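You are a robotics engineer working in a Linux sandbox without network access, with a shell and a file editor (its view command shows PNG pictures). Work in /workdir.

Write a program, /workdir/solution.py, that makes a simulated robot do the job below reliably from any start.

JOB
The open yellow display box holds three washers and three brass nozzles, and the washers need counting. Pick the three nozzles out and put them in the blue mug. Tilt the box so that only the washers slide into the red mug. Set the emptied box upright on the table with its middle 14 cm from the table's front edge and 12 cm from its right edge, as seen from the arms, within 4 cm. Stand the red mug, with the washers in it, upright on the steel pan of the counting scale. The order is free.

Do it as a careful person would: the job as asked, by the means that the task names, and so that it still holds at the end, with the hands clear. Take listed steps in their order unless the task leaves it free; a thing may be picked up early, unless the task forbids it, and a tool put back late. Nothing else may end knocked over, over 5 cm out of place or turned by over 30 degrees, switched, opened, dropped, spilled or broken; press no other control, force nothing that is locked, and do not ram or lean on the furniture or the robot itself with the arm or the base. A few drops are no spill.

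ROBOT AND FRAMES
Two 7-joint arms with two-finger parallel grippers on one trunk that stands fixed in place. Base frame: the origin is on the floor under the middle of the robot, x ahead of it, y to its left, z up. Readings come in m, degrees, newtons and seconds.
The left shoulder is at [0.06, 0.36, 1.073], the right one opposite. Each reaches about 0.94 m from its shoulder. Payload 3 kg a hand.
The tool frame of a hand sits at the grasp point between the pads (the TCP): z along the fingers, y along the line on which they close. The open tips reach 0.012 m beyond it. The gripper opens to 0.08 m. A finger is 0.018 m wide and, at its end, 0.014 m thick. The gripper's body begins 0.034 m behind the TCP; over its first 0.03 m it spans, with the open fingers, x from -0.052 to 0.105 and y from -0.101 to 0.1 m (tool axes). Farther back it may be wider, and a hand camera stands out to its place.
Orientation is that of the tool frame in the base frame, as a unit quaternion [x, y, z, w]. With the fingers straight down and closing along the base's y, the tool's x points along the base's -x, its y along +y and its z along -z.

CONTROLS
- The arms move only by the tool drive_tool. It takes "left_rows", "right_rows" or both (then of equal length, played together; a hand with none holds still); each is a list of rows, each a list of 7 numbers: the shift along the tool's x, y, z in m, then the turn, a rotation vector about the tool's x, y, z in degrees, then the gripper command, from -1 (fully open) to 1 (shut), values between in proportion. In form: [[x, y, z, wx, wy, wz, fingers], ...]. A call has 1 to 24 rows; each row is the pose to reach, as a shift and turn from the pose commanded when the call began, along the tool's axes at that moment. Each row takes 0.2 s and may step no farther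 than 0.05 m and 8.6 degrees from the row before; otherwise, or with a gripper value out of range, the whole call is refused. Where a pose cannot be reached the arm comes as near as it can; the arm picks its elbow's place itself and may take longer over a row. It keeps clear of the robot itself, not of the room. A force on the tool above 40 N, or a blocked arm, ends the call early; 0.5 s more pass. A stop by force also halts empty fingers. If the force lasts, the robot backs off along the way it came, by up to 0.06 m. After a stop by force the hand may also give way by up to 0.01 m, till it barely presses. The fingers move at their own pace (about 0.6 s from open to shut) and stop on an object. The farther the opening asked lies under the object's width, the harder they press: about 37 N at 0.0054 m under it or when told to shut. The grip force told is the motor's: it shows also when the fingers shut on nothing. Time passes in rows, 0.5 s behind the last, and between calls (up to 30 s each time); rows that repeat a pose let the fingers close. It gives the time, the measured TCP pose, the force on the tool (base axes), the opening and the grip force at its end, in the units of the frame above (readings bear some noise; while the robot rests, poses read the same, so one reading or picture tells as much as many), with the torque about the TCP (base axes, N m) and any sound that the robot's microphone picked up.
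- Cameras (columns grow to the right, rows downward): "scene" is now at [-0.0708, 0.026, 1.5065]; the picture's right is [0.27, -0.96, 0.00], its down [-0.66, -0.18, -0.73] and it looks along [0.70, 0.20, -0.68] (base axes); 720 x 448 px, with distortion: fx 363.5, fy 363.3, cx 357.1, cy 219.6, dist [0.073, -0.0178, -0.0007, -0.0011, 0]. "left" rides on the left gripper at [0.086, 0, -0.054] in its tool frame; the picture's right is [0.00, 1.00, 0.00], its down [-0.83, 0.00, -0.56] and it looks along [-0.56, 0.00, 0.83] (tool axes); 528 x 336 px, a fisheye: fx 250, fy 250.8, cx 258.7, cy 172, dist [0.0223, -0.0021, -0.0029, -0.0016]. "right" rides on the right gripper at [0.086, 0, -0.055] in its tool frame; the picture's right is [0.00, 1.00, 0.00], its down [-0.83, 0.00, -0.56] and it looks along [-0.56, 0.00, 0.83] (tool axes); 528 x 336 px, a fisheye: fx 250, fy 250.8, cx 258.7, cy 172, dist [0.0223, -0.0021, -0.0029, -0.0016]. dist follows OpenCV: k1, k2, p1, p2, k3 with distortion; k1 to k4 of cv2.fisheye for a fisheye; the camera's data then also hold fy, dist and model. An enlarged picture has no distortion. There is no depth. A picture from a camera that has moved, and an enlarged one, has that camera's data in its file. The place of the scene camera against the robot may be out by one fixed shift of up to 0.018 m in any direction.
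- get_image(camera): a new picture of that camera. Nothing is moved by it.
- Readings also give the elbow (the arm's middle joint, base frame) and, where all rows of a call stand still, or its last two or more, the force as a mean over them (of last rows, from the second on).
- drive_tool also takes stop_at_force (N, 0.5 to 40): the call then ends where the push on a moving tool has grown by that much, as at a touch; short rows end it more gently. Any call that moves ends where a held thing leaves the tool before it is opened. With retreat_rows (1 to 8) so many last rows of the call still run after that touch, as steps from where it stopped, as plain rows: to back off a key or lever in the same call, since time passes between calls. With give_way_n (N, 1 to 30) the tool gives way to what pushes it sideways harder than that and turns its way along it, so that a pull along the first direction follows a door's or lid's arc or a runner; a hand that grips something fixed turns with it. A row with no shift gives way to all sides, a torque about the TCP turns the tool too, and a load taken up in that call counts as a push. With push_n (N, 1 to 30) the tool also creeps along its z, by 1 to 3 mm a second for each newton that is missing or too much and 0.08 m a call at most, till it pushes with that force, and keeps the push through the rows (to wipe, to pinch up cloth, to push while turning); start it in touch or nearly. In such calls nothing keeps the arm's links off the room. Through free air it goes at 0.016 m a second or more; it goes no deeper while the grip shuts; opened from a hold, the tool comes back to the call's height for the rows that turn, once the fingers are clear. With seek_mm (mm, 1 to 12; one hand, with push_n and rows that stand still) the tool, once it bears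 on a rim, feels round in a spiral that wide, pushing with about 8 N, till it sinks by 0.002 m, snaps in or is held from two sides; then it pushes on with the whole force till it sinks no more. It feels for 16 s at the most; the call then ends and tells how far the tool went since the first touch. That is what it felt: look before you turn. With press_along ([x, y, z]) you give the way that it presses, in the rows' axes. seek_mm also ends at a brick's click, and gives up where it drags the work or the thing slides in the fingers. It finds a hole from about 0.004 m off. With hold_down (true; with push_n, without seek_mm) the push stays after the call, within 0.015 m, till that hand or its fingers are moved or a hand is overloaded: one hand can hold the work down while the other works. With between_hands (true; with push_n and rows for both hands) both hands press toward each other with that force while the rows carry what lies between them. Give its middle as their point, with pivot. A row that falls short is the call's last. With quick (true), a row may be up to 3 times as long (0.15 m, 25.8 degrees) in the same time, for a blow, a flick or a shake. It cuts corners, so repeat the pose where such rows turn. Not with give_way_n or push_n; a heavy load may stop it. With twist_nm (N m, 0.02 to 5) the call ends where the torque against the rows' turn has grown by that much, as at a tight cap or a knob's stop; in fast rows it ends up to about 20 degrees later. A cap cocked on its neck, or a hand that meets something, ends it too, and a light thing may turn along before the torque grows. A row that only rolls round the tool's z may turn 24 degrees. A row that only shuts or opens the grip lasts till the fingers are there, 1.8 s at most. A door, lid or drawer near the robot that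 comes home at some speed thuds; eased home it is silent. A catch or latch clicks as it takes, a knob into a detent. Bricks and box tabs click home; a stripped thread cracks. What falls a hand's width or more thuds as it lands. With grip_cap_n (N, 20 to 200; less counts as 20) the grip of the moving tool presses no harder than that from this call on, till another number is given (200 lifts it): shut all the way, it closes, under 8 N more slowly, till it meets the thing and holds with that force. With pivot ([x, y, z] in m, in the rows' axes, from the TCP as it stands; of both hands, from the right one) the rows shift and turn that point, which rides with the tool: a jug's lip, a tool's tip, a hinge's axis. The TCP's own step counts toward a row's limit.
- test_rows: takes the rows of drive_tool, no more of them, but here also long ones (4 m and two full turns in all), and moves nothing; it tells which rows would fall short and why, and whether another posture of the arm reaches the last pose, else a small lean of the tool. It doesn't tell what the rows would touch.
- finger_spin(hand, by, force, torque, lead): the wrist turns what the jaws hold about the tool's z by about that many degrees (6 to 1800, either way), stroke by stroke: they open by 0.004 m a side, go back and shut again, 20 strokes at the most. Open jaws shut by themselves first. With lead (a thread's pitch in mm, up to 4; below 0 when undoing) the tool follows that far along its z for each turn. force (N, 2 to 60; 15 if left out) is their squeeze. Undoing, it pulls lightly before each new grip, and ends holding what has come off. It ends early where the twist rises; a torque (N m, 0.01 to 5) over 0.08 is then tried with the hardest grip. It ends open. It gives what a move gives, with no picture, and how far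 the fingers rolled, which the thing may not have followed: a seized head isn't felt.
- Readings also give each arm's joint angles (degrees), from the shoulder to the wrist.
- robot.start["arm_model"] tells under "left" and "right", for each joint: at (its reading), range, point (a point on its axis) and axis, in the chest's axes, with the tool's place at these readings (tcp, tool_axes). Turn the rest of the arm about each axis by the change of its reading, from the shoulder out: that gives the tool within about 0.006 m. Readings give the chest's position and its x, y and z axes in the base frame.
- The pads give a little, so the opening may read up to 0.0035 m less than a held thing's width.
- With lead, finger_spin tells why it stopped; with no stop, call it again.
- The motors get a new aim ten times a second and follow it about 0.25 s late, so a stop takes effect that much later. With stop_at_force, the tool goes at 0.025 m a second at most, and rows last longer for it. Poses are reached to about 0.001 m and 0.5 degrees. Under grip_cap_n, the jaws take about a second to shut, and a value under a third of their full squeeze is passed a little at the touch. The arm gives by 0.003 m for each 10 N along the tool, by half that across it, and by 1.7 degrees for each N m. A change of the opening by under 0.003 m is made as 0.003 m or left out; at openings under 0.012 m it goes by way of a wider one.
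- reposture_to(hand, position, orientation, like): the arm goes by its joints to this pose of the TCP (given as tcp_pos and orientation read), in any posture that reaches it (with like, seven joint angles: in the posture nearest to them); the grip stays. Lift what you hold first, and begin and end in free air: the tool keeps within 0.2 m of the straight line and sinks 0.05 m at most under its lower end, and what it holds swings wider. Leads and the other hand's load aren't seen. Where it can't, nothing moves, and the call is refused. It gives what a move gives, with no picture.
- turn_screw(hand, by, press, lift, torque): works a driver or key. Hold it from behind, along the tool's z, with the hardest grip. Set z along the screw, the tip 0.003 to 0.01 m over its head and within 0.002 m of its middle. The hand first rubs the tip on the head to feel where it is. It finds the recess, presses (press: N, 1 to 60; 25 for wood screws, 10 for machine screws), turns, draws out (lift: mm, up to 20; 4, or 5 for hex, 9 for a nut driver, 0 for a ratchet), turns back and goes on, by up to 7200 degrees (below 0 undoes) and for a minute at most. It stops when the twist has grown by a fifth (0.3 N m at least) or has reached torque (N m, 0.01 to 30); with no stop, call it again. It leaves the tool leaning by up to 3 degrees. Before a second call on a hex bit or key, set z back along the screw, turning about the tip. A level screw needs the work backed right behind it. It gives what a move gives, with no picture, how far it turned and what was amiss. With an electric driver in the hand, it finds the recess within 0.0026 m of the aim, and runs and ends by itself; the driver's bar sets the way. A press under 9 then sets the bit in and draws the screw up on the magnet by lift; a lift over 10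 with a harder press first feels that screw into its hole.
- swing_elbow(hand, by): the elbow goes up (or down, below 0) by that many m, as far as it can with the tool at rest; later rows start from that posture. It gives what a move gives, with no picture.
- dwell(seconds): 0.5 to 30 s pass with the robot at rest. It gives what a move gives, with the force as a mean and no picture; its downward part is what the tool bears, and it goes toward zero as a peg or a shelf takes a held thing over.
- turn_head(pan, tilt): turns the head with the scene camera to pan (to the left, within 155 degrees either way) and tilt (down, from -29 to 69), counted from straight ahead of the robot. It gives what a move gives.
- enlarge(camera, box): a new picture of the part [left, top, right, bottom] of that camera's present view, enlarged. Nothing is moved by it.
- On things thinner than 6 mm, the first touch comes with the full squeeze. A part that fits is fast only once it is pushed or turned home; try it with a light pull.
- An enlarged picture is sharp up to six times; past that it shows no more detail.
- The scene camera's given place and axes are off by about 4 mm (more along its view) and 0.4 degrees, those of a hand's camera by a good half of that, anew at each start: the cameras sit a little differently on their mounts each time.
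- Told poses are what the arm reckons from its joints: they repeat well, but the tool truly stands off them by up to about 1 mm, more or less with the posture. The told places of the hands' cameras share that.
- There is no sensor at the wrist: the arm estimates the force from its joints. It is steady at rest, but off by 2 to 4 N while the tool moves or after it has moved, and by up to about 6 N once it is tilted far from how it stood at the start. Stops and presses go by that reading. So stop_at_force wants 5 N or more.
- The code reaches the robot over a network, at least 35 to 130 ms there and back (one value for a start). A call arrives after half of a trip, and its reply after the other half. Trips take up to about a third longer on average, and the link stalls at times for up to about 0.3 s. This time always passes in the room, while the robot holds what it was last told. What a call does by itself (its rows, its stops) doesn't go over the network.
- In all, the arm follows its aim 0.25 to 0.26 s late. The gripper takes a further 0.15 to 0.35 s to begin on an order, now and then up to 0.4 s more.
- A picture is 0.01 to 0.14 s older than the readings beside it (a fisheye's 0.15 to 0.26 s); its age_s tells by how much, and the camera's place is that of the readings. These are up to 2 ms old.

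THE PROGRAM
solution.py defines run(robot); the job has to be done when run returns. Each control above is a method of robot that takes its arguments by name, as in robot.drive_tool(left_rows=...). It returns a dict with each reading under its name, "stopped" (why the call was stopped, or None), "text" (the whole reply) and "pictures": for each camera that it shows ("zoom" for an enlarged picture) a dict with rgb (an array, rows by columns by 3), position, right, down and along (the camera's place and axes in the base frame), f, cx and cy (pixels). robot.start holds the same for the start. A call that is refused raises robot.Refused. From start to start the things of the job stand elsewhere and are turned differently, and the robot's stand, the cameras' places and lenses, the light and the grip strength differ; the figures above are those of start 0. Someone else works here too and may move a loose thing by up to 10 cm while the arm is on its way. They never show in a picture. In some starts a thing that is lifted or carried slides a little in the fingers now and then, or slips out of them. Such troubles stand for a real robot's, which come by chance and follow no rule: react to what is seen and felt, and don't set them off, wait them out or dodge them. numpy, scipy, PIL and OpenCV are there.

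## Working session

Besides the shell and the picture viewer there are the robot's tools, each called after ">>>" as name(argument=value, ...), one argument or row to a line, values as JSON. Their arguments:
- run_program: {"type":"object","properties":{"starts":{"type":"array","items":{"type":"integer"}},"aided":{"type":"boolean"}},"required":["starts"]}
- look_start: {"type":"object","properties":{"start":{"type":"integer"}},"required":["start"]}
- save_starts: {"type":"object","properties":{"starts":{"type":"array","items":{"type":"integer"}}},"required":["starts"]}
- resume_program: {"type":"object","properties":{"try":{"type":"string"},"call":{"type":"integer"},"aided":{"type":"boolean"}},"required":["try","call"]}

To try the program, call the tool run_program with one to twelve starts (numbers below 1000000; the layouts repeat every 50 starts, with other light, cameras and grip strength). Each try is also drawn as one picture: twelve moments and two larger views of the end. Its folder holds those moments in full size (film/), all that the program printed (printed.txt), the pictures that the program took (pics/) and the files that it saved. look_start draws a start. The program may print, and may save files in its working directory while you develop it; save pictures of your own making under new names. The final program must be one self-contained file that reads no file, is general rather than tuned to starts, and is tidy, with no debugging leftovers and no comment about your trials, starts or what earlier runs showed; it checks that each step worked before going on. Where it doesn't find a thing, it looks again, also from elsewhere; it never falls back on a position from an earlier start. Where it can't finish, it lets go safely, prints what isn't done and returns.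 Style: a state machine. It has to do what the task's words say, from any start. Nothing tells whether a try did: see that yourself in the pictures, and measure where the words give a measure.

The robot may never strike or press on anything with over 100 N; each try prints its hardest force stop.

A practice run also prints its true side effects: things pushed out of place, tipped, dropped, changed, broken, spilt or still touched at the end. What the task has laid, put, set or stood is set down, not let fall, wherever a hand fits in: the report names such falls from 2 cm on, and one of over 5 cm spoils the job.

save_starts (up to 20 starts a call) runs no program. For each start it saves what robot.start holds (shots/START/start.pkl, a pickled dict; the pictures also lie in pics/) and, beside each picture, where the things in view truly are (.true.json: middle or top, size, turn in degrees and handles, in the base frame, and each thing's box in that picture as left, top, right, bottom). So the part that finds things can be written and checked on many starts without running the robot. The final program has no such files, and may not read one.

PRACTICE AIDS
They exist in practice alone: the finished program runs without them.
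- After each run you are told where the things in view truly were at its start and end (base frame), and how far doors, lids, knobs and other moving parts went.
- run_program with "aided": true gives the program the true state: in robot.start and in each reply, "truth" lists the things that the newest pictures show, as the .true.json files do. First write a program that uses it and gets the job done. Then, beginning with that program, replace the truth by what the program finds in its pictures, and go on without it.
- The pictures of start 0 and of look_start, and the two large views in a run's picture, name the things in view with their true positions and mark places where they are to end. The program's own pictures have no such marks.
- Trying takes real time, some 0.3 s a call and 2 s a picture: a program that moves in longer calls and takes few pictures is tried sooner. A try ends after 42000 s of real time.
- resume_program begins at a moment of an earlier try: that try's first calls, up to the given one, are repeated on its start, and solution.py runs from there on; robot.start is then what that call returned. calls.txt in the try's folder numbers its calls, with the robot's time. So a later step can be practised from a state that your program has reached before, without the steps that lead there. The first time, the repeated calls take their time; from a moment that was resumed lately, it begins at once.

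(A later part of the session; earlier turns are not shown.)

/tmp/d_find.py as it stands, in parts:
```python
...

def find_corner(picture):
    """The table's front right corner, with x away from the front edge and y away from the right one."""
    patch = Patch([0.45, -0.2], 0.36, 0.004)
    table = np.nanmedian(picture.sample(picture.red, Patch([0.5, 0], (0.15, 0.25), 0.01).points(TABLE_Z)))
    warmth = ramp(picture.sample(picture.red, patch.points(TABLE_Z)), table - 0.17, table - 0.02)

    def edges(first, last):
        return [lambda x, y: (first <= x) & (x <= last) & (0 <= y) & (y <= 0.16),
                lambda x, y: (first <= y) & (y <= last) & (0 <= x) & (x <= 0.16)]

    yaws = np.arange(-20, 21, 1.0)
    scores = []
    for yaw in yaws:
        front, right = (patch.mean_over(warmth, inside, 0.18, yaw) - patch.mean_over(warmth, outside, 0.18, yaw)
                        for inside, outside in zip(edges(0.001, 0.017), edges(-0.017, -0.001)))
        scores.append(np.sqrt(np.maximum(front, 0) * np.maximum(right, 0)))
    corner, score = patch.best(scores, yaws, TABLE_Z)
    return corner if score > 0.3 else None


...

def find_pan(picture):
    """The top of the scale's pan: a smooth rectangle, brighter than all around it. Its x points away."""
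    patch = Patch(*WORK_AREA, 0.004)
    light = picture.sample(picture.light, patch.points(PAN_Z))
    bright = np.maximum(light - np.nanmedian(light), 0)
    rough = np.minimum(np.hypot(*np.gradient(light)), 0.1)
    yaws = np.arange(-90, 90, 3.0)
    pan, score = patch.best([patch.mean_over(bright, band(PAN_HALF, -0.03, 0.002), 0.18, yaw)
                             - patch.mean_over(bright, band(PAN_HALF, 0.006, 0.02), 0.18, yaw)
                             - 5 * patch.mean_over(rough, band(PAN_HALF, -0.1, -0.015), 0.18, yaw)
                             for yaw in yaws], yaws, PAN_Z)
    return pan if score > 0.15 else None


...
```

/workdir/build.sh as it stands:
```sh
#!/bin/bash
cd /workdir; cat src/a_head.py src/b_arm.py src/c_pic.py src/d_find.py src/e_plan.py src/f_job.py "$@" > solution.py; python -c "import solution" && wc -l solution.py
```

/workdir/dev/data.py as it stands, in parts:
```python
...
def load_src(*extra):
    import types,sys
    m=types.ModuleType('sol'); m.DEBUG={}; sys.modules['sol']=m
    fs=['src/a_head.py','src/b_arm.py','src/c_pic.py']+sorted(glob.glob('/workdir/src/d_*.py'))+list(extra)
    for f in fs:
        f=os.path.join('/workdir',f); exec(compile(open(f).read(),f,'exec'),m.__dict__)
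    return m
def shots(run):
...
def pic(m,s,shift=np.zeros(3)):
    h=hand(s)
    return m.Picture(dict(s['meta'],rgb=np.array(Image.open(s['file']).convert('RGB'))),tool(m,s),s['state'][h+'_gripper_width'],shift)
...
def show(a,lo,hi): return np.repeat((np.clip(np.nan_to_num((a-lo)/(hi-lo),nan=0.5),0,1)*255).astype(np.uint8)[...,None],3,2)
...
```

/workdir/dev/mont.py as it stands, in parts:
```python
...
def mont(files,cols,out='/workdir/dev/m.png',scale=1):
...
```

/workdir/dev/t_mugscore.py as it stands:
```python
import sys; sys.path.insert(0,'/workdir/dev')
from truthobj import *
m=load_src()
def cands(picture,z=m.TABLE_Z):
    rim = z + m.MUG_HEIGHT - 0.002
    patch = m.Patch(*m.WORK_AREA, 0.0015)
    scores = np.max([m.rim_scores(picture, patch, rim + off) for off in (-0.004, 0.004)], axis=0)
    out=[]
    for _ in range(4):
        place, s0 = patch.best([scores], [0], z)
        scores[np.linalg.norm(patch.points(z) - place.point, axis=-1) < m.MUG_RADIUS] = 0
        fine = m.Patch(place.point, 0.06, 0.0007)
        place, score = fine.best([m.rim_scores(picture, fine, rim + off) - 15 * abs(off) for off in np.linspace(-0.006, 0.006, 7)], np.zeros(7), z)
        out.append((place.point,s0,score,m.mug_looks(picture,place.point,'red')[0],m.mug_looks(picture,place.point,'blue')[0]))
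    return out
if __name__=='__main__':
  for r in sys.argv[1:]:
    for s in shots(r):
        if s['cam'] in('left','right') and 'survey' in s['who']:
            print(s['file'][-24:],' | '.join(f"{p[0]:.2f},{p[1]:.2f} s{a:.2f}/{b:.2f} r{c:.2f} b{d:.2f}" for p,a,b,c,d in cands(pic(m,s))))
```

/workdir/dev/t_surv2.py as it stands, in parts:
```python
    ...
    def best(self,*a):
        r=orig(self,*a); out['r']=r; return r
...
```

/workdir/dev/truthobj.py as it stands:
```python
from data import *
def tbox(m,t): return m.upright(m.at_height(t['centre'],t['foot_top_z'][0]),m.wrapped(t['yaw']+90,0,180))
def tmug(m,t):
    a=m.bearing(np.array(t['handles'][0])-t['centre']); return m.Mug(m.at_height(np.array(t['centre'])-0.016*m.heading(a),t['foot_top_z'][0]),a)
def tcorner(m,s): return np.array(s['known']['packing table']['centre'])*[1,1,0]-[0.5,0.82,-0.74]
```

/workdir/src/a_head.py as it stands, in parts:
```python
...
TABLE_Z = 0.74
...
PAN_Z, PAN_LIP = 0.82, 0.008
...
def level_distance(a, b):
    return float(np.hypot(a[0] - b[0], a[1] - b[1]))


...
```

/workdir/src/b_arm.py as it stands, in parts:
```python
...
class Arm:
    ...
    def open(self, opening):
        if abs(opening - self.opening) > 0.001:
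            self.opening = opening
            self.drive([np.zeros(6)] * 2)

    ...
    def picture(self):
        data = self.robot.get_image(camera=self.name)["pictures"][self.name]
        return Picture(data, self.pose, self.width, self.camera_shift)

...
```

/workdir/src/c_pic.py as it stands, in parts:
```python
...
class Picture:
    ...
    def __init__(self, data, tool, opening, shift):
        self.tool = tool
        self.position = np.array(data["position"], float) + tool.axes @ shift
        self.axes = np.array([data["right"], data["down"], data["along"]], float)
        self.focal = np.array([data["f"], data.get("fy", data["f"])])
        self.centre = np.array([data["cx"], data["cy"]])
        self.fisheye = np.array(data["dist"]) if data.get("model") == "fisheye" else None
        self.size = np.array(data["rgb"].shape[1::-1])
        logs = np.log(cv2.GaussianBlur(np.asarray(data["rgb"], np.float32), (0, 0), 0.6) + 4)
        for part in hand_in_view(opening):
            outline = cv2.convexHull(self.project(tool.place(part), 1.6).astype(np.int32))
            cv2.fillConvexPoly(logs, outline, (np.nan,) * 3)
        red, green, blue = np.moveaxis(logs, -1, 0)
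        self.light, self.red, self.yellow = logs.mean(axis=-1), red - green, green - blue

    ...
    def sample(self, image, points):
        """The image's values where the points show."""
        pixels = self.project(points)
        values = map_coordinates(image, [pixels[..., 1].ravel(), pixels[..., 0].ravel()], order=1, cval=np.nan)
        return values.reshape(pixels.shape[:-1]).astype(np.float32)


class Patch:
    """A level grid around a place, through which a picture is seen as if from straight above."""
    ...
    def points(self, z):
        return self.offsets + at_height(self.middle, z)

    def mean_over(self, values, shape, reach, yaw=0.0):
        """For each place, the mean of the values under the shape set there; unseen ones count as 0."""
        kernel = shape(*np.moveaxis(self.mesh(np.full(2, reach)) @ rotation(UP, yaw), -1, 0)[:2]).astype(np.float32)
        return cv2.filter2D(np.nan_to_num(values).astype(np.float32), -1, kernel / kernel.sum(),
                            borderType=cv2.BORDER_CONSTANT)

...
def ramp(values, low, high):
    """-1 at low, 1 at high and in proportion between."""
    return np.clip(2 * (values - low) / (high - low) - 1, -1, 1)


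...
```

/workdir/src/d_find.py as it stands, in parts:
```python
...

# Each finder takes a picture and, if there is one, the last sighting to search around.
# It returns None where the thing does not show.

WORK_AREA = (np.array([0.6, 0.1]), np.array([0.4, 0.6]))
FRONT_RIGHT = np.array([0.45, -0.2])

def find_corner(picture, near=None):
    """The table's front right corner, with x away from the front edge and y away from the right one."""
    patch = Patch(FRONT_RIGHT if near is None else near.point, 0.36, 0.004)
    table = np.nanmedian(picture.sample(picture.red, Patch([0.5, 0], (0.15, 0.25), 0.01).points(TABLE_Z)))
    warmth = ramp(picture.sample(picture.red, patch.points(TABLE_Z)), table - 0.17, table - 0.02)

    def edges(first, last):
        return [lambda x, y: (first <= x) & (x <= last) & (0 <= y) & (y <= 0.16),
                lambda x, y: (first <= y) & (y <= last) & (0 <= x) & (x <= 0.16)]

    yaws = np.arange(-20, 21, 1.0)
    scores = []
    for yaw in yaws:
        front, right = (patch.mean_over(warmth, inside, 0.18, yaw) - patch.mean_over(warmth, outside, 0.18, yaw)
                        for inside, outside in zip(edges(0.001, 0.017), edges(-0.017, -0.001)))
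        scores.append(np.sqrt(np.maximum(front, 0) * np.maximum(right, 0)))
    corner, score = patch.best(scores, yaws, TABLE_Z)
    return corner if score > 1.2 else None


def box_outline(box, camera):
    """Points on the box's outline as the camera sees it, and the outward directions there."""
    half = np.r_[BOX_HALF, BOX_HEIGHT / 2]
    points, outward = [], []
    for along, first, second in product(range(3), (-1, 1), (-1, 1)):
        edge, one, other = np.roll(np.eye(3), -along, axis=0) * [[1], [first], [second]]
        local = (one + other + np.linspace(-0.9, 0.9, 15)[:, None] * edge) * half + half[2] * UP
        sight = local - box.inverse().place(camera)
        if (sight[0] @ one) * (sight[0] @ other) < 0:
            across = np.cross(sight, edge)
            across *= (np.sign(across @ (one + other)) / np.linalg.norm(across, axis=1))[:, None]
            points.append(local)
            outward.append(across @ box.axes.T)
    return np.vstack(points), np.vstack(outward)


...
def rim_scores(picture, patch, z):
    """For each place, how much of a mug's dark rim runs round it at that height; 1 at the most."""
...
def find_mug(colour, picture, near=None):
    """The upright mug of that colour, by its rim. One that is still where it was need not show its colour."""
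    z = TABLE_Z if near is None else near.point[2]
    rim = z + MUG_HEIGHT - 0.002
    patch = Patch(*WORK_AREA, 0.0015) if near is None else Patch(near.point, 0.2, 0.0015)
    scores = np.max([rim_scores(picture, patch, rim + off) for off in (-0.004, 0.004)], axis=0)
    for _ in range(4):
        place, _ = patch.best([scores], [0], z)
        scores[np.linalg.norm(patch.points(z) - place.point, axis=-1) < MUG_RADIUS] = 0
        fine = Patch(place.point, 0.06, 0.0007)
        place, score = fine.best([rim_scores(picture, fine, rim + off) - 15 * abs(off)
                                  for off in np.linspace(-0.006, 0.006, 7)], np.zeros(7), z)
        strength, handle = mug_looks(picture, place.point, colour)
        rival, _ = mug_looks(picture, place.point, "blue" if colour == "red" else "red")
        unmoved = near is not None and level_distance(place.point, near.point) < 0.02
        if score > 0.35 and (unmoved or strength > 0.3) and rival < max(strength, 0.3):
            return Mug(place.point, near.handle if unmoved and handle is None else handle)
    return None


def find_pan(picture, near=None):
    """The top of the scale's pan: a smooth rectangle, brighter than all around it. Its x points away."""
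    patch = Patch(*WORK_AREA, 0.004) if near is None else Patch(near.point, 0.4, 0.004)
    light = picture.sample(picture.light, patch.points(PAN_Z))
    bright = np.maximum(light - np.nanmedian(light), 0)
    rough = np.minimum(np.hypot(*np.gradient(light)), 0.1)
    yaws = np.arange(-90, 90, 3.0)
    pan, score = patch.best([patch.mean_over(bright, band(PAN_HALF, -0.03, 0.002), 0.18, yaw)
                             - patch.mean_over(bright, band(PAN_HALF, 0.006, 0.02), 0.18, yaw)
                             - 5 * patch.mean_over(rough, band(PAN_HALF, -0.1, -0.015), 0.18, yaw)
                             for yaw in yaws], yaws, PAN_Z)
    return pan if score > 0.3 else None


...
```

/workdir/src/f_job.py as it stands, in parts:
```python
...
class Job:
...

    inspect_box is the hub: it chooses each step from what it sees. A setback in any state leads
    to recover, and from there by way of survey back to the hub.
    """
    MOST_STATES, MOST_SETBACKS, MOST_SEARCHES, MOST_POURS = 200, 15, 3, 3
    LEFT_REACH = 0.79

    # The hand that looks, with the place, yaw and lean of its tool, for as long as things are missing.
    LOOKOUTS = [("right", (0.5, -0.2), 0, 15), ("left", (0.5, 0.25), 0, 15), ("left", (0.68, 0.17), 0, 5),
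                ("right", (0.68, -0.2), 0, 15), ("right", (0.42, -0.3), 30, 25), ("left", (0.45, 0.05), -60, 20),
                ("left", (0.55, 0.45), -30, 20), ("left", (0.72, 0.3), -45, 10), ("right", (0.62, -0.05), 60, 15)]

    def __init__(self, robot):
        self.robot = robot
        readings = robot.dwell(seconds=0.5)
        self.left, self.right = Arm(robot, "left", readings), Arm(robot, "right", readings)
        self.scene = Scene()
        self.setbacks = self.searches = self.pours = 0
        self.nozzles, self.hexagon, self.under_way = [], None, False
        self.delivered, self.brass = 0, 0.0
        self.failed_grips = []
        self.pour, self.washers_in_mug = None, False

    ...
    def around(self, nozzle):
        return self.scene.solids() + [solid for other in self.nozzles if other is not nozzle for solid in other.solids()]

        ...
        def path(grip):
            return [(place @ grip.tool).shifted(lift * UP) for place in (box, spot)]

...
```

View /workdir/dev/m.png

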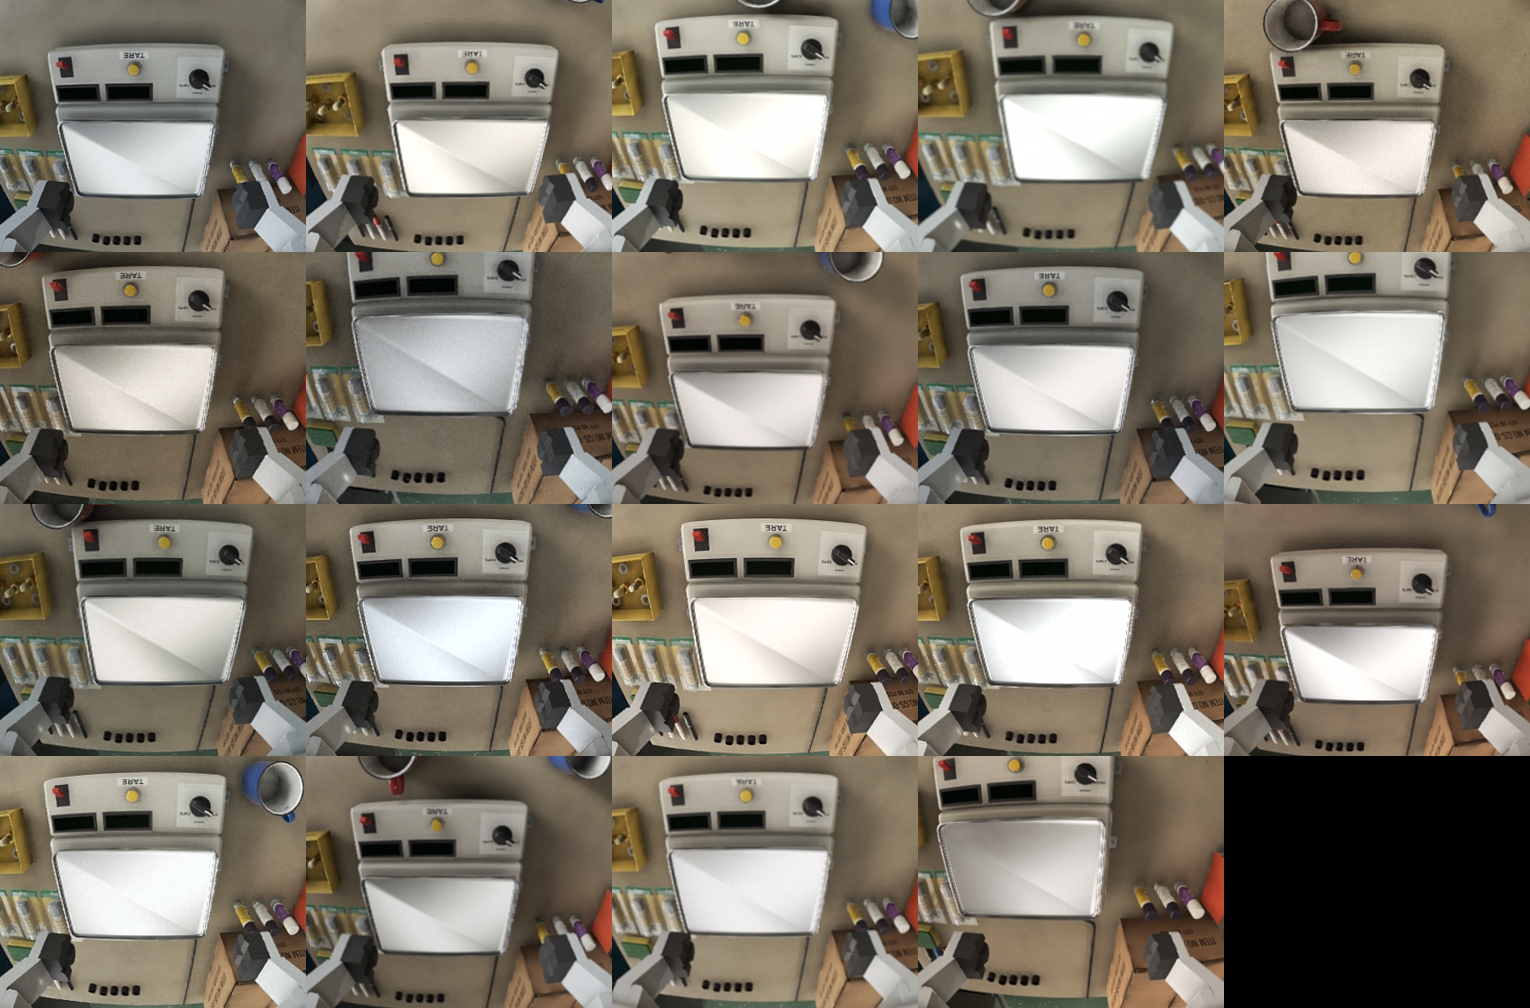

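```bash
cd /workdir && cp -r src dev/old/src_015b && python - <<'E'
import re
f='src/d_find.py'; s=open(f).read()
old=s[s.index("    yaws = np.arange(-20, 21, 1.0)\n"):s.index("def box_outline")]
new='''    strips = [(1, shape) for shape in edges(0.001, 0.017)] + [(-1, shape) for shape in edges(-0.017, -0.001)]
    yaws = np.arange(-20, 21, 1.0)
    corner, score = patch.best([np.prod([np.maximum(sign * patch.mean_over(warmth, shape, 0.18, yaw), 0)
                                         for sign, shape in strips], axis=0) ** 0.25 for yaw in yaws], yaws, TABLE_Z)
    return corner if score > 0.6 else None


'''
s=s.replace(old,new)
s=s.replace('''    """The top of the scale's pan: a smooth rectangle, brighter than all around it. Its x points away."""
    patch = Patch(*WORK_AREA, 0.004) if near is None else Patch(near.point, 0.4, 0.004)
    light = picture.sample(picture.light, patch.points(PAN_Z))
    bright = np.maximum(light - np.nanmedian(light), 0)
''','''    """The top of the scale's pan: a smooth, colourless rectangle, brighter than all around it. Its x points away."""
    patch = Patch(*WORK_AREA, 0.004)
    light, yellow = (picture.sample(image, patch.points(PAN_Z)) for image in (picture.light, picture.yellow))
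    bright = np.maximum(light - np.nanmedian(light), 0) * (ramp(yellow, 0.15, 0.08) + 1) / 2
''').replace("def find_pan(picture, near=None):","def find_pan(picture):")
s=s.replace('''def find_corner(picture, near=None):''','''def find_corner(picture):''').replace("Patch(FRONT_RIGHT if near is None else near.point, 0.36, 0.004)","Patch(FRONT_RIGHT, 0.36, 0.004)")
s=s.replace('''# Each finder takes a picture and, if there is one, the last sighting to search around.
# It returns None where the thing does not show.''','''# Each finder takes a picture; those for loose things also take the last sighting, if there is one,
# to search around. It returns None where the thing does not show.''')
open(f,'w').write(s)
E
python dev/t_surv2.py 2>&1 | grep -v Warn | sed 's/np.float32//g;s/np.float64//g' | head -5;  python - <<'E'
import pickle,numpy as np
rows=pickle.load(open('/tmp/surv2.pkl','rb'))
for r in rows:
    if r['corner'][1]>.4 and (r['corner'][1]<.75 or r['corner'][0]>.008): print(r['f'][5:],np.round(r['corner'],3))
for r in rows:
    if r['pan'][1]>.25 and r['pan'][0]>.003: print(r['f'][5:],np.round(r['pan'],3))
E
```

```text
61
corner true [0.26, 0.36, 0.46, 0.48, 0.52, 0.55, 0.59, 0.61, 0.63, 0.67, 0.71, 0.72, 0.72, 0.77, 0.78, 0.8, 0.81, 0.82, 0.82, 0.83, 0.83, 0.84, 0.86, 0.87, 0.89, 0.89, 0.91, 0.91, 0.92, 0.92, 0.93, 0.93, 0.98, 0.98, 0.98, 0.98, 0.99, 0.99, 0.99]
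corner false [0.05, 0.14, 0.14, 0.15, 0.15, 0.16, 0.16, 0.16, 0.16, 0.25, 0.48, 0.67]
pan true [(0.06, -0.09, 0.05, 0.07), (0.07, -0.1, 0.05, 0.07), (0.07, -0.08, -0.04, 0.22), (0.14, -0.07, 0.04, 0.89), (0.16, -0.09, 0.0, 0.26), (0.18, -0.11, 0.03, 0.53), (0.18, -0.05, 0.03, 0.73), (0.24, -0.07, 0.01, 0.75), (0.31, -0.07, -0.01, 0.75), (0.36, -0.1, 0.02, 0.94), (0.37, -0.08, 0.02, 0.74), (0.46, -0.09, 0.03, 1.0), (0.47, -0.04, 0.03, 0.94), (0.52, -0.07, 0.03, 1.0), (0.55, -0.07, -0.01, 1.0), (0.58, -0.08, 0.02, 1.0), (0.58, -0.04, 0.04, 1.0), (0.6, -0.07, 0.01, 1.0), (0.6, -0.07, 0.02, 1.0), (0.61, -0.04, 0.0, 1.0), (0.62, -0.04, 0.03, 1.0), (0.63, -0.07, 0.04, 1.0), (0.63, -0.06, 0.0, 1.0), (0.64, -0.09, -0.0, 1.0), (0.64, -0.09, 0.02, 1.0), (0.69, -0.12, -0.03, 1.0), (0.7, -0.11, 0.0, 1.0), (0.7, -0.05, 0.02, 1.0), (0.7, -0.04, 0.03, 1.0), (0.71, -0.07, 0.04, 1.0), (0.73, -0.13, 0.01, 1.0)]
pan false [(0.1, -0.15, -0.01, 0.46), (0.1, -0.13, 0.01, 0.17), (0.1, -0.01, 0.05, 0.46), (0.12, -0.1, -0.01, 0.98), (0.12, -0.1, 0.03, 0.94), (0.13, -0.01, 0.12, 1.0), (0.18, -0.11, 0.02, 0.78), (0.19, -0.07, 0.06, 0.77), (0.2, -0.09, 0.01, 0.57), (0.21, -0.12, -0.02, 0.78), (0.21, -0.06, 0.01, 0.78), (0.3, -0.07, 0.03, 0.95)]
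012_start2/pics/009_left.png [0.008 0.595]
012_start3/pics/009_left.png [0.004 0.674]
012_start5/pics/009_left.png [0.013 0.718]
012_start6/pics/009_left.png [0.006 0.516]
013_start10/pics/009_left.png [0.004 0.715]
013_start8/pics/009_left.png [0.008 0.719]
015_start21/pics/009_left.png [0.006 0.61 ]
015_start22/pics/009_left.png [0.    0.483]
015_start23/pics/009_left.png [0.009 0.818]
015_start24/pics/009_left.png [0.009 0.634]
015_start25/pics/009_left.png [0.016 0.667]
015_start25/pics/023_left.png [0.009 0.457]
015_start25/pics/025_left.png [0.029 0.484]
015_start26/pics/009_left.png [0.013 0.553]
012_start2/pics/012_left.png [ 0.004  0.617 -0.043  0.033  1.   ]
012_start3/pics/009_left.png [ 0.028  0.296 -0.074  0.028  0.951]
012_start6/pics/009_left.png [ 0.004  0.311 -0.07  -0.013  0.753]
013_start11/pics/009_left.png [ 0.004  0.365 -0.081  0.017  0.741]
013_start8/pics/009_left.png [ 0.009  0.474 -0.043  0.031  0.938]
015_start21/pics/009_left.png [ 0.006  0.358 -0.104  0.021  0.938]
015_start26/pics/012_left.png [ 0.004  0.643 -0.09  -0.     1.   ]
```

```bash
cd /workdir && cat > dev/t_near.py <<'E'
import sys; sys.path.insert(0,'/workdir/dev')
from truthobj import *
from multiprocessing import Pool
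m=load_src()
def score_at(picture,point):
    z=point[2]; rim = z + m.MUG_HEIGHT - 0.002
    fine = m.Patch(point, 0.06, 0.0007)
    place, score = fine.best([m.rim_scores(picture, fine, rim + off) - 15 * abs(off) for off in np.linspace(-0.006, 0.006, 7)], np.zeros(7), z)
    return score,m.level_distance(place.point,point)
def one(r):
    L=pickle.load(open(r+'/log.pkl','rb')); out=[]
    for s in shots(r):
        st=next((w for w in s['who'] if w in('carry_nozzle','count_nozzles','bring_box_to_mug','check_washers','carry_mug','watch_red_mug')),None)
        if st is None or (s['cam']=='zoom')!=(st=='watch_red_mug') or ('recheck' in s['who'] and st=='bring_box_to_mug'): continue
        b=next((e['belief'] for e in L[s['i']:] if 'belief' in e),None)
        if b is None: continue
        name='blue mug' if 'nozzle' in st else 'red mug'
        if name not in b['seen']: continue
        pt=b['seen'][name][0]
        if st=='carry_mug':
            pb=[e['belief'] for e in L[:s['i']] if 'belief' in e][-1]['seen'].get(name)
            if pb is not None and not any('set_down' in e['who'] and 'carry_mug' in e['who'] for e in L[:s['i']]): pt=pb[0]
        sc,d=score_at(pic(m,s),pt)
        out.append(f"{st[:7]}{'R' if 'recheck' in s['who'] else ''} {sc:.2f}")
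    return r[5:]+' '+' | '.join(out)
if __name__=='__main__':
    R=[r for r in sorted(glob.glob(sys.argv[1])) if os.path.exists(r+'/log.pkl') and not r.startswith('runs/014')]
    with Pool(2) as P: print('\n'.join(P.map(one,R)))
E
python dev/t_near.py 'runs/01[1235]*' 2>&1 | grep -v Warn
```

```text
011_start0 carry_nR 0.66 | count_n 0.97 | count_n 0.96 | carry_nR 0.50 | count_n 0.96 | carry_nR 0.43 | count_n 0.96 | bring_b 0.89 | watch_r 0.64 | check_w 0.94 | carry_m 0.89 | carry_mR 0.66 | carry_m 0.73
011_start1 carry_nR 0.70 | count_n 0.95 | count_n 0.94 | carry_nR 0.58 | count_n 0.94 | carry_nR 0.60 | count_n 0.95 | bring_b 0.92 | watch_r 0.60 | check_w 0.95 | carry_m 0.93 | carry_mR 0.75 | carry_m 0.83
012_start2 carry_nR 0.73 | count_n 0.97 | carry_nR 0.59 | count_n 0.96 | carry_nR 0.57 | count_n 0.96 | bring_b 0.90 | watch_r 0.76 | check_w 0.92 | carry_m 0.92 | carry_mR 0.75 | carry_m 0.88
012_start3 carry_nR 0.49 | count_n 0.94 | carry_nR 0.61 | count_n 0.94 | carry_nR 0.42 | count_n 0.94 | bring_b 0.85 | watch_r 0.69 | check_w 0.82 | carry_m 0.80 | carry_mR 0.68 | carry_m 0.81
012_start4 carry_nR 0.76 | count_n 0.92 | carry_nR 0.51 | count_n 0.93 | carry_nR 0.55 | count_n 0.92 | bring_b 0.91 | watch_r 0.64 | check_w 0.93 | carry_m 0.90 | carry_mR 0.63 | carry_m 0.78
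012_start5 carry_nR 0.76 | count_n 0.89 | carry_nR 0.48 | count_n 0.90 | carry_nR 0.53 | count_n 0.85 | bring_b 0.85 | watch_r 0.79 | check_w 0.72 | carry_m 0.66 | carry_mR 0.70 | carry_m 0.86
012_start6 carry_nR 0.62 | count_n 0.92 | carry_nR 0.55 | count_n 0.91 | carry_nR 0.57 | count_n 0.97 | bring_b 0.73 | watch_r 0.81 | check_w 0.82 | carry_m 0.74 | carry_mR 0.60 | carry_m 0.92
012_start7 carry_nR 0.70 | count_n 0.88 | carry_nR 0.57 | count_n 0.92 | carry_nR 0.58 | count_n 0.88 | bring_b 0.94 | watch_r 0.76 | check_w 0.95 | carry_m 0.96 | carry_mR 0.84 | carry_m 0.72
013_start10 count_n 0.96 | carry_nR 0.72 | count_n 0.96 | count_n 0.96 | carry_nR 0.68 | count_n 0.95 | bring_b 0.92 | bring_b 0.87 | watch_r 0.86 | check_w 0.86 | carry_m 0.89 | carry_mR 0.55 | check_w 0.72 | check_w 0.93 | carry_m 0.91 | carry_mR 0.60 | carry_m 0.91
013_start11 count_n 0.92 | count_n 0.93 | count_n 0.92
013_start8 carry_nR 0.77 | carry_nR 0.73 | count_n 0.95 | carry_nR 0.55 | count_n 0.95 | count_n 0.96 | carry_nR 0.59 | count_n 0.95 | bring_b 0.06 | watch_r 0.73 | bring_b 0.94 | watch_r 0.14 | watch_r 0.20 | check_w 0.87 | carry_m 0.90 | carry_mR 0.71 | check_w 0.87 | carry_m 0.90 | carry_mR 0.56 | carry_m 0.81
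013_start9 carry_nR 0.73 | count_n 0.98 | carry_nR 0.47 | carry_nR 0.60 | count_n 0.98 | carry_nR 0.59 | carry_nR 0.56 | count_n 0.98 | bring_b 0.58 | watch_r 0.75 | bring_b 0.97 | watch_r 0.75 | check_w 0.98 | carry_m 0.88 | carry_m 0.95 | carry_mR 0.63 | carry_m 0.90
015_start21 carry_nR 0.65 | count_n 0.92 | carry_nR 0.61 | count_n 0.93 | carry_nR 0.47 | count_n 0.91 | bring_b 0.86 | watch_r 0.77 | check_w 0.86 | carry_m 0.87 | carry_mR 0.76 | carry_m 0.76
015_start22 carry_nR 0.69 | count_n 0.94 | carry_nR 0.52 | count_n 0.95 | carry_nR 0.47 | count_n 0.93 | bring_b 0.96 | watch_r 0.79 | check_w 0.96 | carry_m 0.95 | carry_mR 0.78 | carry_m 0.83
015_start23 carry_nR 0.67 | count_n 0.93 | carry_nR 0.58 | count_n 0.93 | carry_nR 0.53 | count_n 0.95 | bring_b 0.94 | watch_r 0.72 | check_w 0.94 | carry_m 0.92 | carry_mR 0.79 | carry_m 0.71
015_start24 carry_nR 0.65 | count_n 0.93 | count_n 0.94 | carry_nR 0.59 | count_n 0.94 | carry_nR 0.59 | count_n 0.96 | bring_b 0.96 | watch_r 0.81 | check_w 0.99 | carry_m 0.96 | carry_mR 0.77 | carry_m 0.82
015_start25 carry_nR 0.64 | count_n 0.91 | carry_nR 0.58 | count_n 0.92 | carry_nR 0.40 | count_n 0.76 | count_n 0.91 | bring_b 0.91 | watch_r 0.67 | check_w 0.91 | carry_m 0.90 | carry_mR 0.71 | carry_m 0.75
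015_start26 carry_nR 0.62
015_start27 carry_nR 0.73 | count_n 0.95 | carry_nR 0.53 | count_n 0.96 | carry_nR 0.52 | count_n 0.95 | bring_b 0.96 | watch_r 0.66 | check_w 0.96 | carry_m 0.96 | carry_mR 0.79 | carry_m 0.74
```

```bash
cd /workdir && python - <<'E'
f='src/d_find.py'; s=open(f).read()
s=s.replace("return corner if score > 0.6 else None","return corner if score > 0.5 else None").replace("return pan if score > 0.3 else None","return pan if score > 0.33 else None").replace("if score > 0.35 and (unmoved","if score > 0.28 and (unmoved")
open(f,'w').write(s)
f='src/f_job.py'; s=open(f).read()
old=s[s.index("    LOOKOUTS = ["):s.index("    def __init__(self, robot):")]
new='''    LOOKOUTS = [("right", (0.5, -0.2), 0, 15), ("left", (0.5, 0.25), 0, 15), ("left", (0.68, 0.17), 0, 5),
                ("left", (0.6, 0.12), 0, 5), ("left", (0.55, 0.45), -30, 20), ("left", (0.45, 0.05), -60, 20),
                ("right", (0.68, -0.2), 0, 15), ("right", (0.42, -0.3), 30, 25), ("left", (0.72, 0.3), -45, 10),
                ("right", (0.62, -0.05), 60, 15)]

'''
s=s.replace(old,new); open(f,'w').write(s)
E
./build.sh dev/aid_state.py dev/aid_log.py; cat dev/rel.py
```

```text
1529 solution.py
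import sys; sys.path.insert(0,'/workdir/dev')
from truthobj import *
m=load_src()
for r in sys.argv[1:]:
    L=pickle.load(open(r+'/log.pkl','rb')); print(r); mug=None
    for i,e in enumerate(L):
        if e['call']=='drive_tool' and 'lower_nozzle' in e['who']:
            T=m.Pose(np.array(e['left_tcp_pos']),m.Rotation.from_quat(e['left_orientation']).as_matrix())
            print('  ',i,e['who'][1:4][-1][:7],((T.point-mug)*1000).round(1),round(T.yaw+180),T.axes[:,2].round(2),np.round(e['left_contact_force'],1),'w',round(e['left_gripper_width'],4),'f',e['left_finger_force'],'STOP' if e['stopped'] else '')
        b=e.get('belief',{})
        if b.get('state') in('carry_nozzle','count_nozzles') and 'blue mug' in b['seen']: mug=b['seen']['blue mug'][0]+[0,0,0.08]; print(' ',b['state'],mug.round(4),(b['shifts'][0]*1000).round(1))
```

>>> run_program(
  starts=[22,25,26],
)

```text
start 22: the program ran to its end; ended at 428 s after 173 calls; force stops 0; side effects: none; picture: runs/016_start22/film.png
truly, at the start (base frame, m): glue nozzle middle [0.725, -0.12, 0.766], turned 90.0 degrees; enamel mug middle [0.471, 0.308, 0.78], turned 91.0 degrees; glue nozzle middle [0.735, -0.16, 0.766], turned 90.0 degrees; glue nozzle middle [0.725, -0.2, 0.766], turned 90.0 degrees; display box middle [0.73, -0.16, 0.765], turned -90.0 degrees; enamel mug middle [0.425, 0.001, 0.78], turned -59.0 degrees; washer middle [0.765, -0.2, 0.745], turned 90.0 degrees; washer middle [0.765, -0.12, 0.745], turned 90.0 degrees; packing table middle [0.85, 0.52, 0.37], turned 90.0 degrees; scale pan top [0.825, 0.14, 0.82], turned -90.0 degrees; counting scale tare button middle [0.654, 0.14, 0.796], slid to -0.0 (shut 0.0, open 0.004); counting scale article dial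 middle [0.67, 0.245, 0.801], turned to 0.0 degrees (shut 0.0, open 120.0); counting scale power switch middle [0.64, 0.025, 0.804], turned to -0.0 degrees (shut 0.0, open 56.0); counting scale pan middle [0.825, 0.14, 0.819], slid to 0.0015 (shut 0.0, open 0.016)
truly, at the end (base frame, m): enamel mug middle [0.471, 0.308, 0.78], turned 91.0 degrees; glue nozzle middle [0.475, 0.28, 0.766], turned 58.0 degrees; glue nozzle middle [0.481, 0.303, 0.766], turned -124.0 degrees; display box middle [0.491, -0.181, 0.765], turned -90.0 degrees; enamel mug middle [0.829, 0.126, 0.86], turned -73.0 degrees; packing table middle [0.85, 0.52, 0.37], turned 90.0 degrees; scale pan top [0.825, 0.14, 0.819], turned -90.0 degrees
truly, parts that move: counting scale tare button slides from 0 (shut) to 4 (open) mm: -0 at the start, -0 to -0 on the way, -0 at the end; counting scale article dial turns from 0 (shut) to 120 (open) degrees: 0 at the start, 0 to 0 on the way, 0 at the end; counting scale power switch turns from 0 (shut) to 56 (open) degrees: -0 at the start, -0 to -0 on the way, -0 at the end; counting scale pan slides from 0 (shut) to 16 (open) mm: 1.5 at the start, 1.5 to 4.4 on the way, 2.3 at the end
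   note 126 303.9 ['heard: thud, thud']
The job is done.

start 25: the program ran to its end; ended at 425 s after 173 calls; force stops 0; side effects: none; picture: runs/016_start25/film.png
truly, at the start (base frame, m): glue nozzle middle [0.775, -0.12, 0.766], turned 90.0 degrees; enamel mug middle [0.555, 0.371, 0.78], turned 169.0 degrees; glue nozzle middle [0.785, -0.16, 0.766], turned 90.0 degrees; glue nozzle middle [0.775, -0.2, 0.766], turned 90.0 degrees; display box middle [0.78, -0.16, 0.765], turned -90.0 degrees; enamel mug middle [0.597, 0.075, 0.78], turned 6.0 degrees; washer middle [0.815, -0.12, 0.745], turned 90.0 degrees; packing table middle [0.9, 0.52, 0.37], turned 90.0 degrees; scale pan top [0.875, 0.14, 0.82], turned -90.0 degrees; counting scale article dial middle [0.72, 0.245, 0.801], turned to 0.0 degrees (shut 0.0, open 120.0)
truly, at the end (base frame, m): glue nozzle middle [0.577, 0.379, 0.766], turned -120.0 degrees; enamel mug middle [0.555, 0.371, 0.78], turned 169.0 degrees; display box middle [0.543, -0.172, 0.765], turned -90.0 degrees; enamel mug middle [0.868, 0.158, 0.86], turned 68.0 degrees; packing table middle [0.9, 0.52, 0.37], turned 90.0 degrees; scale pan top [0.875, 0.14, 0.819], turned -90.0 degrees
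truly, parts that move: counting scale article dial turns from 0 (shut) to 120 (open) degrees: 0 at the start, 0 to 0 on the way, 0 at the end; counting scale power switch turns from 0 (shut) to 56 (open) degrees: -0 at the start, -0 to -0 on the way, -0 at the end; counting scale tare button slides from 0 (shut) to 4 (open) mm: -0 at the start, -0 to -0 on the way, -0 at the end; counting scale pan slides from 0 (shut) to 16 (open) mm: 1.5 at the start, 1.5 to 3.6 on the way, 2.3 at the end; bag sealer time dial turns from 0 (shut) to 140 (open) degrees: 0 at the start, 0 to 0 on the way, 0 at the end
The job is done.

start 26: the program ran to its end; ended at 436 s after 186 calls; force stops 0; side effects: none; picture: runs/016_start26/film.png
truly, at the start (base frame, m): glue nozzle middle [0.725, -0.12, 0.766], turned 90.0 degrees; enamel mug middle [0.508, 0.299, 0.78], turned -9.0 degrees; glue nozzle middle [0.735, -0.16, 0.766], turned 90.0 degrees; glue nozzle middle [0.725, -0.2, 0.766], turned 90.0 degrees; display box middle [0.73, -0.16, 0.765], turned -90.0 degrees; enamel mug middle [0.44, 0.049, 0.78], turned 133.0 degrees; washer middle [0.765, -0.2, 0.745], turned 90.0 degrees; washer middle [0.695, -0.16, 0.745], turned 90.0 degrees; washer middle [0.765, -0.12, 0.745], turned 90.0 degrees; packing table middle [0.85, 0.52, 0.37], turned 90.0 degrees; scale pan top [0.825, 0.14, 0.82], turned -90.0 degrees; counting scale article dial middle [0.67, 0.245, 0.801], turned to 0.0 degrees (shut 0.0, open 120.0); counting scale tare button middle [0.654, 0.14, 0.796], slid to -0.0 (shut 0.0, open 0.004); counting scale pan middle [0.825, 0.14, 0.819], slid to 0.0015 (shut 0.0, open 0.016); counting scale power switch middle [0.64, 0.025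, 0.804], turned to -0.0 degrees (shut 0.0, open 56.0)
truly, at the end (base frame, m): enamel mug middle [0.508, 0.298, 0.78], turned -9.0 degrees; glue nozzle middle [0.5, 0.315, 0.766], turned -122.0 degrees; display box middle [0.49, -0.176, 0.765], turned -90.0 degrees; enamel mug middle [0.817, 0.156, 0.86], turned 119.0 degrees; packing table middle [0.85, 0.52, 0.37], turned 90.0 degrees; scale pan top [0.825, 0.14, 0.819], turned -90.0 degrees
truly, parts that move: counting scale article dial turns from 0 (shut) to 120 (open) degrees: 0 at the start, 0 to 0 on the way, 0 at the end; counting scale tare button slides from 0 (shut) to 4 (open) mm: -0 at the start, -0 to -0 on the way, -0 at the end; counting scale pan slides from 0 (shut) to 16 (open) mm: 1.5 at the start, 1.5 to 4.4 on the way, 2.3 at the end; counting scale power switch turns from 0 (shut) to 56 (open) degrees: -0 at the start, -0 to -0 on the way, -0 at the end
   note 66 152.2 ['stopped in row 5 (left hand): the held thing left the tool; the commanded pose is now the measured one']
carry_nozzle: the left hand lost what it held
   note 142 329.5 ['heard: thud, thud']
The job is done.
```

```bash
cd /workdir && python dev/rel.py runs/016_start2[256] | cut -c1-130 | grep -v "  [0-9]* \(follow\|play\)" | head -70; cat runs/016_start26/states.txt; cat > dev/mugs.py <<'E'
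"""montage of the last look into the blue mug and into the red mug, and the last box close-up, for each run"""
import sys; sys.path.insert(0,'/workdir/dev')
from data import *; from mont import mont
ims=[]
for r in sys.argv[1:]:
    S=[s for s in shots(r) if s['cam']=='zoom']
    for who in('count_nozzles','check_washers','inspect_box'):
        c=[s for s in S if who in s['who']]
        im=Image.open(c[-1]['file']).convert('RGB') if c else Image.new('RGB',(250,250))
        im.thumbnail((250,250)); W=Image.new('RGB',(250,250)); W.paste(im); ims.append(np.array(W))
mont(ims,6)
E
python dev/mugs.py runs/016_start2[256]
```

```text
runs/016_start22
  carry_nozzle [0.471  0.2944 0.82  ] [-1.4  2.7  1.1]
   45 move [ 3.  -6.  50.3] 300 [ 0.08 -0.14 -0.99] [-1.   0.7 -0.1] w 0.0074 f 19.8 
   46 feel [  2.9  -5.8 -16.7] 300 [ 0.08 -0.14 -0.99] [-1.3  0.5  1.4] w 0.0074 f 20.3 
   47 lower_n [  2.9  -5.9 -16.6] 300 [ 0.08 -0.14 -0.99] [-1.3  0.5  1.7] w 0.0134 f 0.1 
   48 move [ 3.  -5.7 94.5] 300 [ 0.08 -0.14 -0.99] [-1.  -0.4 -0.6] w 0.0134 f 0.0 
  count_nozzles [0.4717 0.2944 0.82  ] [-1.4  2.7  1.1]
  carry_nozzle [0.4719 0.2929 0.82  ] [-1.2  2.6  1.3]
   68 move [-6.2  0.1 50.6] 180 [-0.16 -0.   -0.99] [-0.2 -0.9  1.1] w 0.0077 f 19.8 
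   69 feel [ -7.6  -0.1 -17.2] 180 [-0.16 -0.   -0.99] [-0.6 -0.2  2.2] w 0.0077 f 19.9 
   70 lower_n [ -7.6  -0.1 -17.1] 180 [-0.16 -0.   -0.99] [-0.5 -0.3  2.4] w 0.0138 f 0.0 
   71 move [-7.  -0.3 95.2] 180 [-0.16 -0.   -0.99] [-1.2 -1.  -0.1] w 0.0138 f 0.0 
  count_nozzles [0.4712 0.2937 0.82  ] [-1.2  2.6  1.3]
  carry_nozzle [0.47  0.292 0.82 ] [-1.4  2.6  1.6]
   93 move [ 2.6  5.7 50. ] 60 [ 0.08  0.13 -0.99] [-1.1  0.6  0.3] w 0.0078 f 20.3 
   94 feel [  3.4   6.4 -16.6] 60 [ 0.07  0.14 -0.99] [-0.2  1.   0.1] w 0.0078 f 20.1 
   95 lower_n [  3.8   6.3 -16.7] 60 [ 0.07  0.14 -0.99] [-0.2  1.   0.2] w 0.0139 f 0.1 
   96 move [ 3.2  6.2 94.3] 60 [ 0.07  0.14 -0.99] [-1.8  1.1 -1.9] w 0.0139 f 0.1 
  count_nozzles [0.4707 0.295  0.82  ] [-1.4  2.6  1.6]
runs/016_start25
  carry_nozzle [0.5715 0.3695 0.82  ] [-2.7  0.9  1.6]
   46 move [ 3.2 -5.7 49.5] 300 [ 0.08 -0.13 -0.99] [-0.2 -0.3  0.9] w 0.0072 f 42.6 
   47 feel [  3.4  -5.9 -16.4] 300 [ 0.08 -0.14 -0.99] [ 0.6 -0.3  0.9] w 0.0072 f 42.9 
   48 lower_n [  3.4  -6.  -16.4] 300 [ 0.08 -0.14 -0.99] [ 0.4 -0.4  1.3] w 0.0131 f 0.0 
   49 move [ 3.3 -6.1 95.1] 300 [ 0.07 -0.14 -0.99] [ 0.6  0.2 -1.7] w 0.0131 f 0.0 
  count_nozzles [0.5708 0.3695 0.82  ] [-2.7  0.9  1.6]
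  carry_nozzle [0.5709 0.3673 0.82  ] [-2.6  0.9  1.4]
   70 move [-6.8 -0.5 50.3] 180 [-0.16  0.   -0.99] [ 0.2  0.1 -0.5] w 0.0072 f 42.7 
   71 feel [ -7.    0.2 -17.3] 180 [-0.16  0.   -0.99] [-0.3 -1.5  0.5] w 0.0072 f 43.3 
   72 lower_n [ -7.    0.3 -17.3] 180 [-0.16  0.   -0.99] [-0.5 -1.6  0.5] w 0.0131 f 0.0 
   73 move [-6.4  0.6 95.5] 180 [-0.16  0.   -0.99] [ 0.3 -0.5 -2.2] w 0.0131 f 0.0 
  count_nozzles [0.5709 0.3688 0.82  ] [-2.6  0.9  1.4]
  carry_nozzle [0.5694 0.3687 0.82  ] [-2.5  1.1  1.6]
   96 move [ 3.6  6.  50.3] 60 [ 0.08  0.14 -0.99] [ 0.4 -0.7  0.6] w 0.0074 f 43.2 
   97 feel [  3.1   5.4 -17.4] 60 [ 0.08  0.14 -0.99] [-0.4 -0.2  0.5] w 0.0074 f 43.0 
   98 lower_n [  3.4   5.5 -16.7] 60 [ 0.08  0.14 -0.99] [-0.2 -0.5  0.7] w 0.0134 f 0.1 
   99 move [ 3.3  5.8 95.1] 60 [ 0.08  0.14 -0.99] [ 0.3  0.1 -1.2] w 0.0134 f 0.0 
  count_nozzles [0.5709 0.3695 0.82  ] [-2.5  1.1  1.6]
runs/016_start26
  carry_nozzle [0.4934 0.2996 0.82  ] [ 2.8 -2.9 -7.3]
   45 move [ 3.5 -4.9 49.7] 300 [ 0.08 -0.13 -0.99] [ 0.4 -0.7 -1.3] w 0.0071 f 40.5 
   46 feel [  3.2  -5.9 -16.4] 300 [ 0.08 -0.13 -0.99] [ 0.8 -0.1  1.4] w 0.0071 f 40.9 
   47 lower_n [  3.2  -5.9 -16.4] 300 [ 0.08 -0.13 -0.99] [1.  0.1 1.5] w 0.013 f 0.0 
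   48 move [ 2.9 -5.7 95. ] 300 [ 0.08 -0.13 -0.99] [ 0.1 -0.9  1.6] w 0.013 f 0.2 
  count_nozzles [0.4956 0.2989 0.82  ] [ 2.8 -2.9 -7.3]
  carry_nozzle [0.4956 0.2989 0.82  ] [ 2.8 -2.8 -7. ]
  count_nozzles [0.4956 0.2996 0.82  ] [ 2.8 -2.8 -7. ]
  carry_nozzle [0.495  0.2996 0.82  ] [ 3.4 -2.7 -7.2]
   87 move [-6.9  0.1 50.8] 180 [-0.16  0.   -0.99] [-0.1  0.   0.3] w 0.0062 f 41.2 
   88 feel [ -6.6  -0.  -17.3] 180 [-0.16 -0.   -0.99] [ 1.   0.6 -0.1] w 0.0062 f 40.7 
   89 lower_n [ -6.6  -0.  -17.2] 180 [-0.16 -0.   -0.99] [1.3 0.6 0.3] w 0.0124 f 0.1 
   90 move [-6.6 -0.7 95.1] 180 [-0.16 -0.   -0.99] [ 0.4 -0.4 -0.1] w 0.0124 f 0.1 
  count_nozzles [0.495  0.2996 0.82  ] [ 3.4 -2.7 -7.2]
  carry_nozzle [0.4942 0.2995 0.82  ] [ 3.2 -2.6 -7.3]
   111 move [ 2.8  4.8 49.7] 60 [ 0.08  0.13 -0.99] [1.  0.6 0.2] w 0.0053 f 41.0 
   112 feel [  4.2   6.6 -15.5] 60 [ 0.08  0.14 -0.99] [0.2 1.7 3.2] w 0.0053 f 41.5 
   113 lower_n [  3.2   6.5 -17.4] 60 [ 0.08  0.14 -0.99] [ 0.   0.9 -0.2] w 0.0115 f 0.1 
   114 move [ 3.7  6.4 95.4] 60 [ 0.08  0.14 -0.99] [-0.6 -1.4 -0.6] w 0.0115 f 0.1 
  count_nozzles [0.495  0.2995 0.82  ] [ 3.2 -2.6 -7.3]
2:survey 10:inspect_box=3 17:fetch_box 28:inspect_box=3 36:pick_nozzle 42:carry_nozzle 45:lower_nozzle 49:count_nozzles=1,0.10 53:inspect_box=2 60:pick_nozzle 66:carry_nozzle 67:recover 69:survey 69:count_nozzles=1,0.10 73:inspect_box=2 79:pick_nozzle 84:carry_nozzle 87:lower_nozzle 91:count_nozzles=2,0.20 96:inspect_box=1 102:pick_nozzle 107:carry_nozzle 111:lower_nozzle 115:count_nozzles=3,0.30 119:inspect_box=0 125:bring_box_to_mug 136:empty_box 144:set_box_down 152:inspect_box=0 159:check_washers 163:carry_mug 179:inspect_box=0
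```

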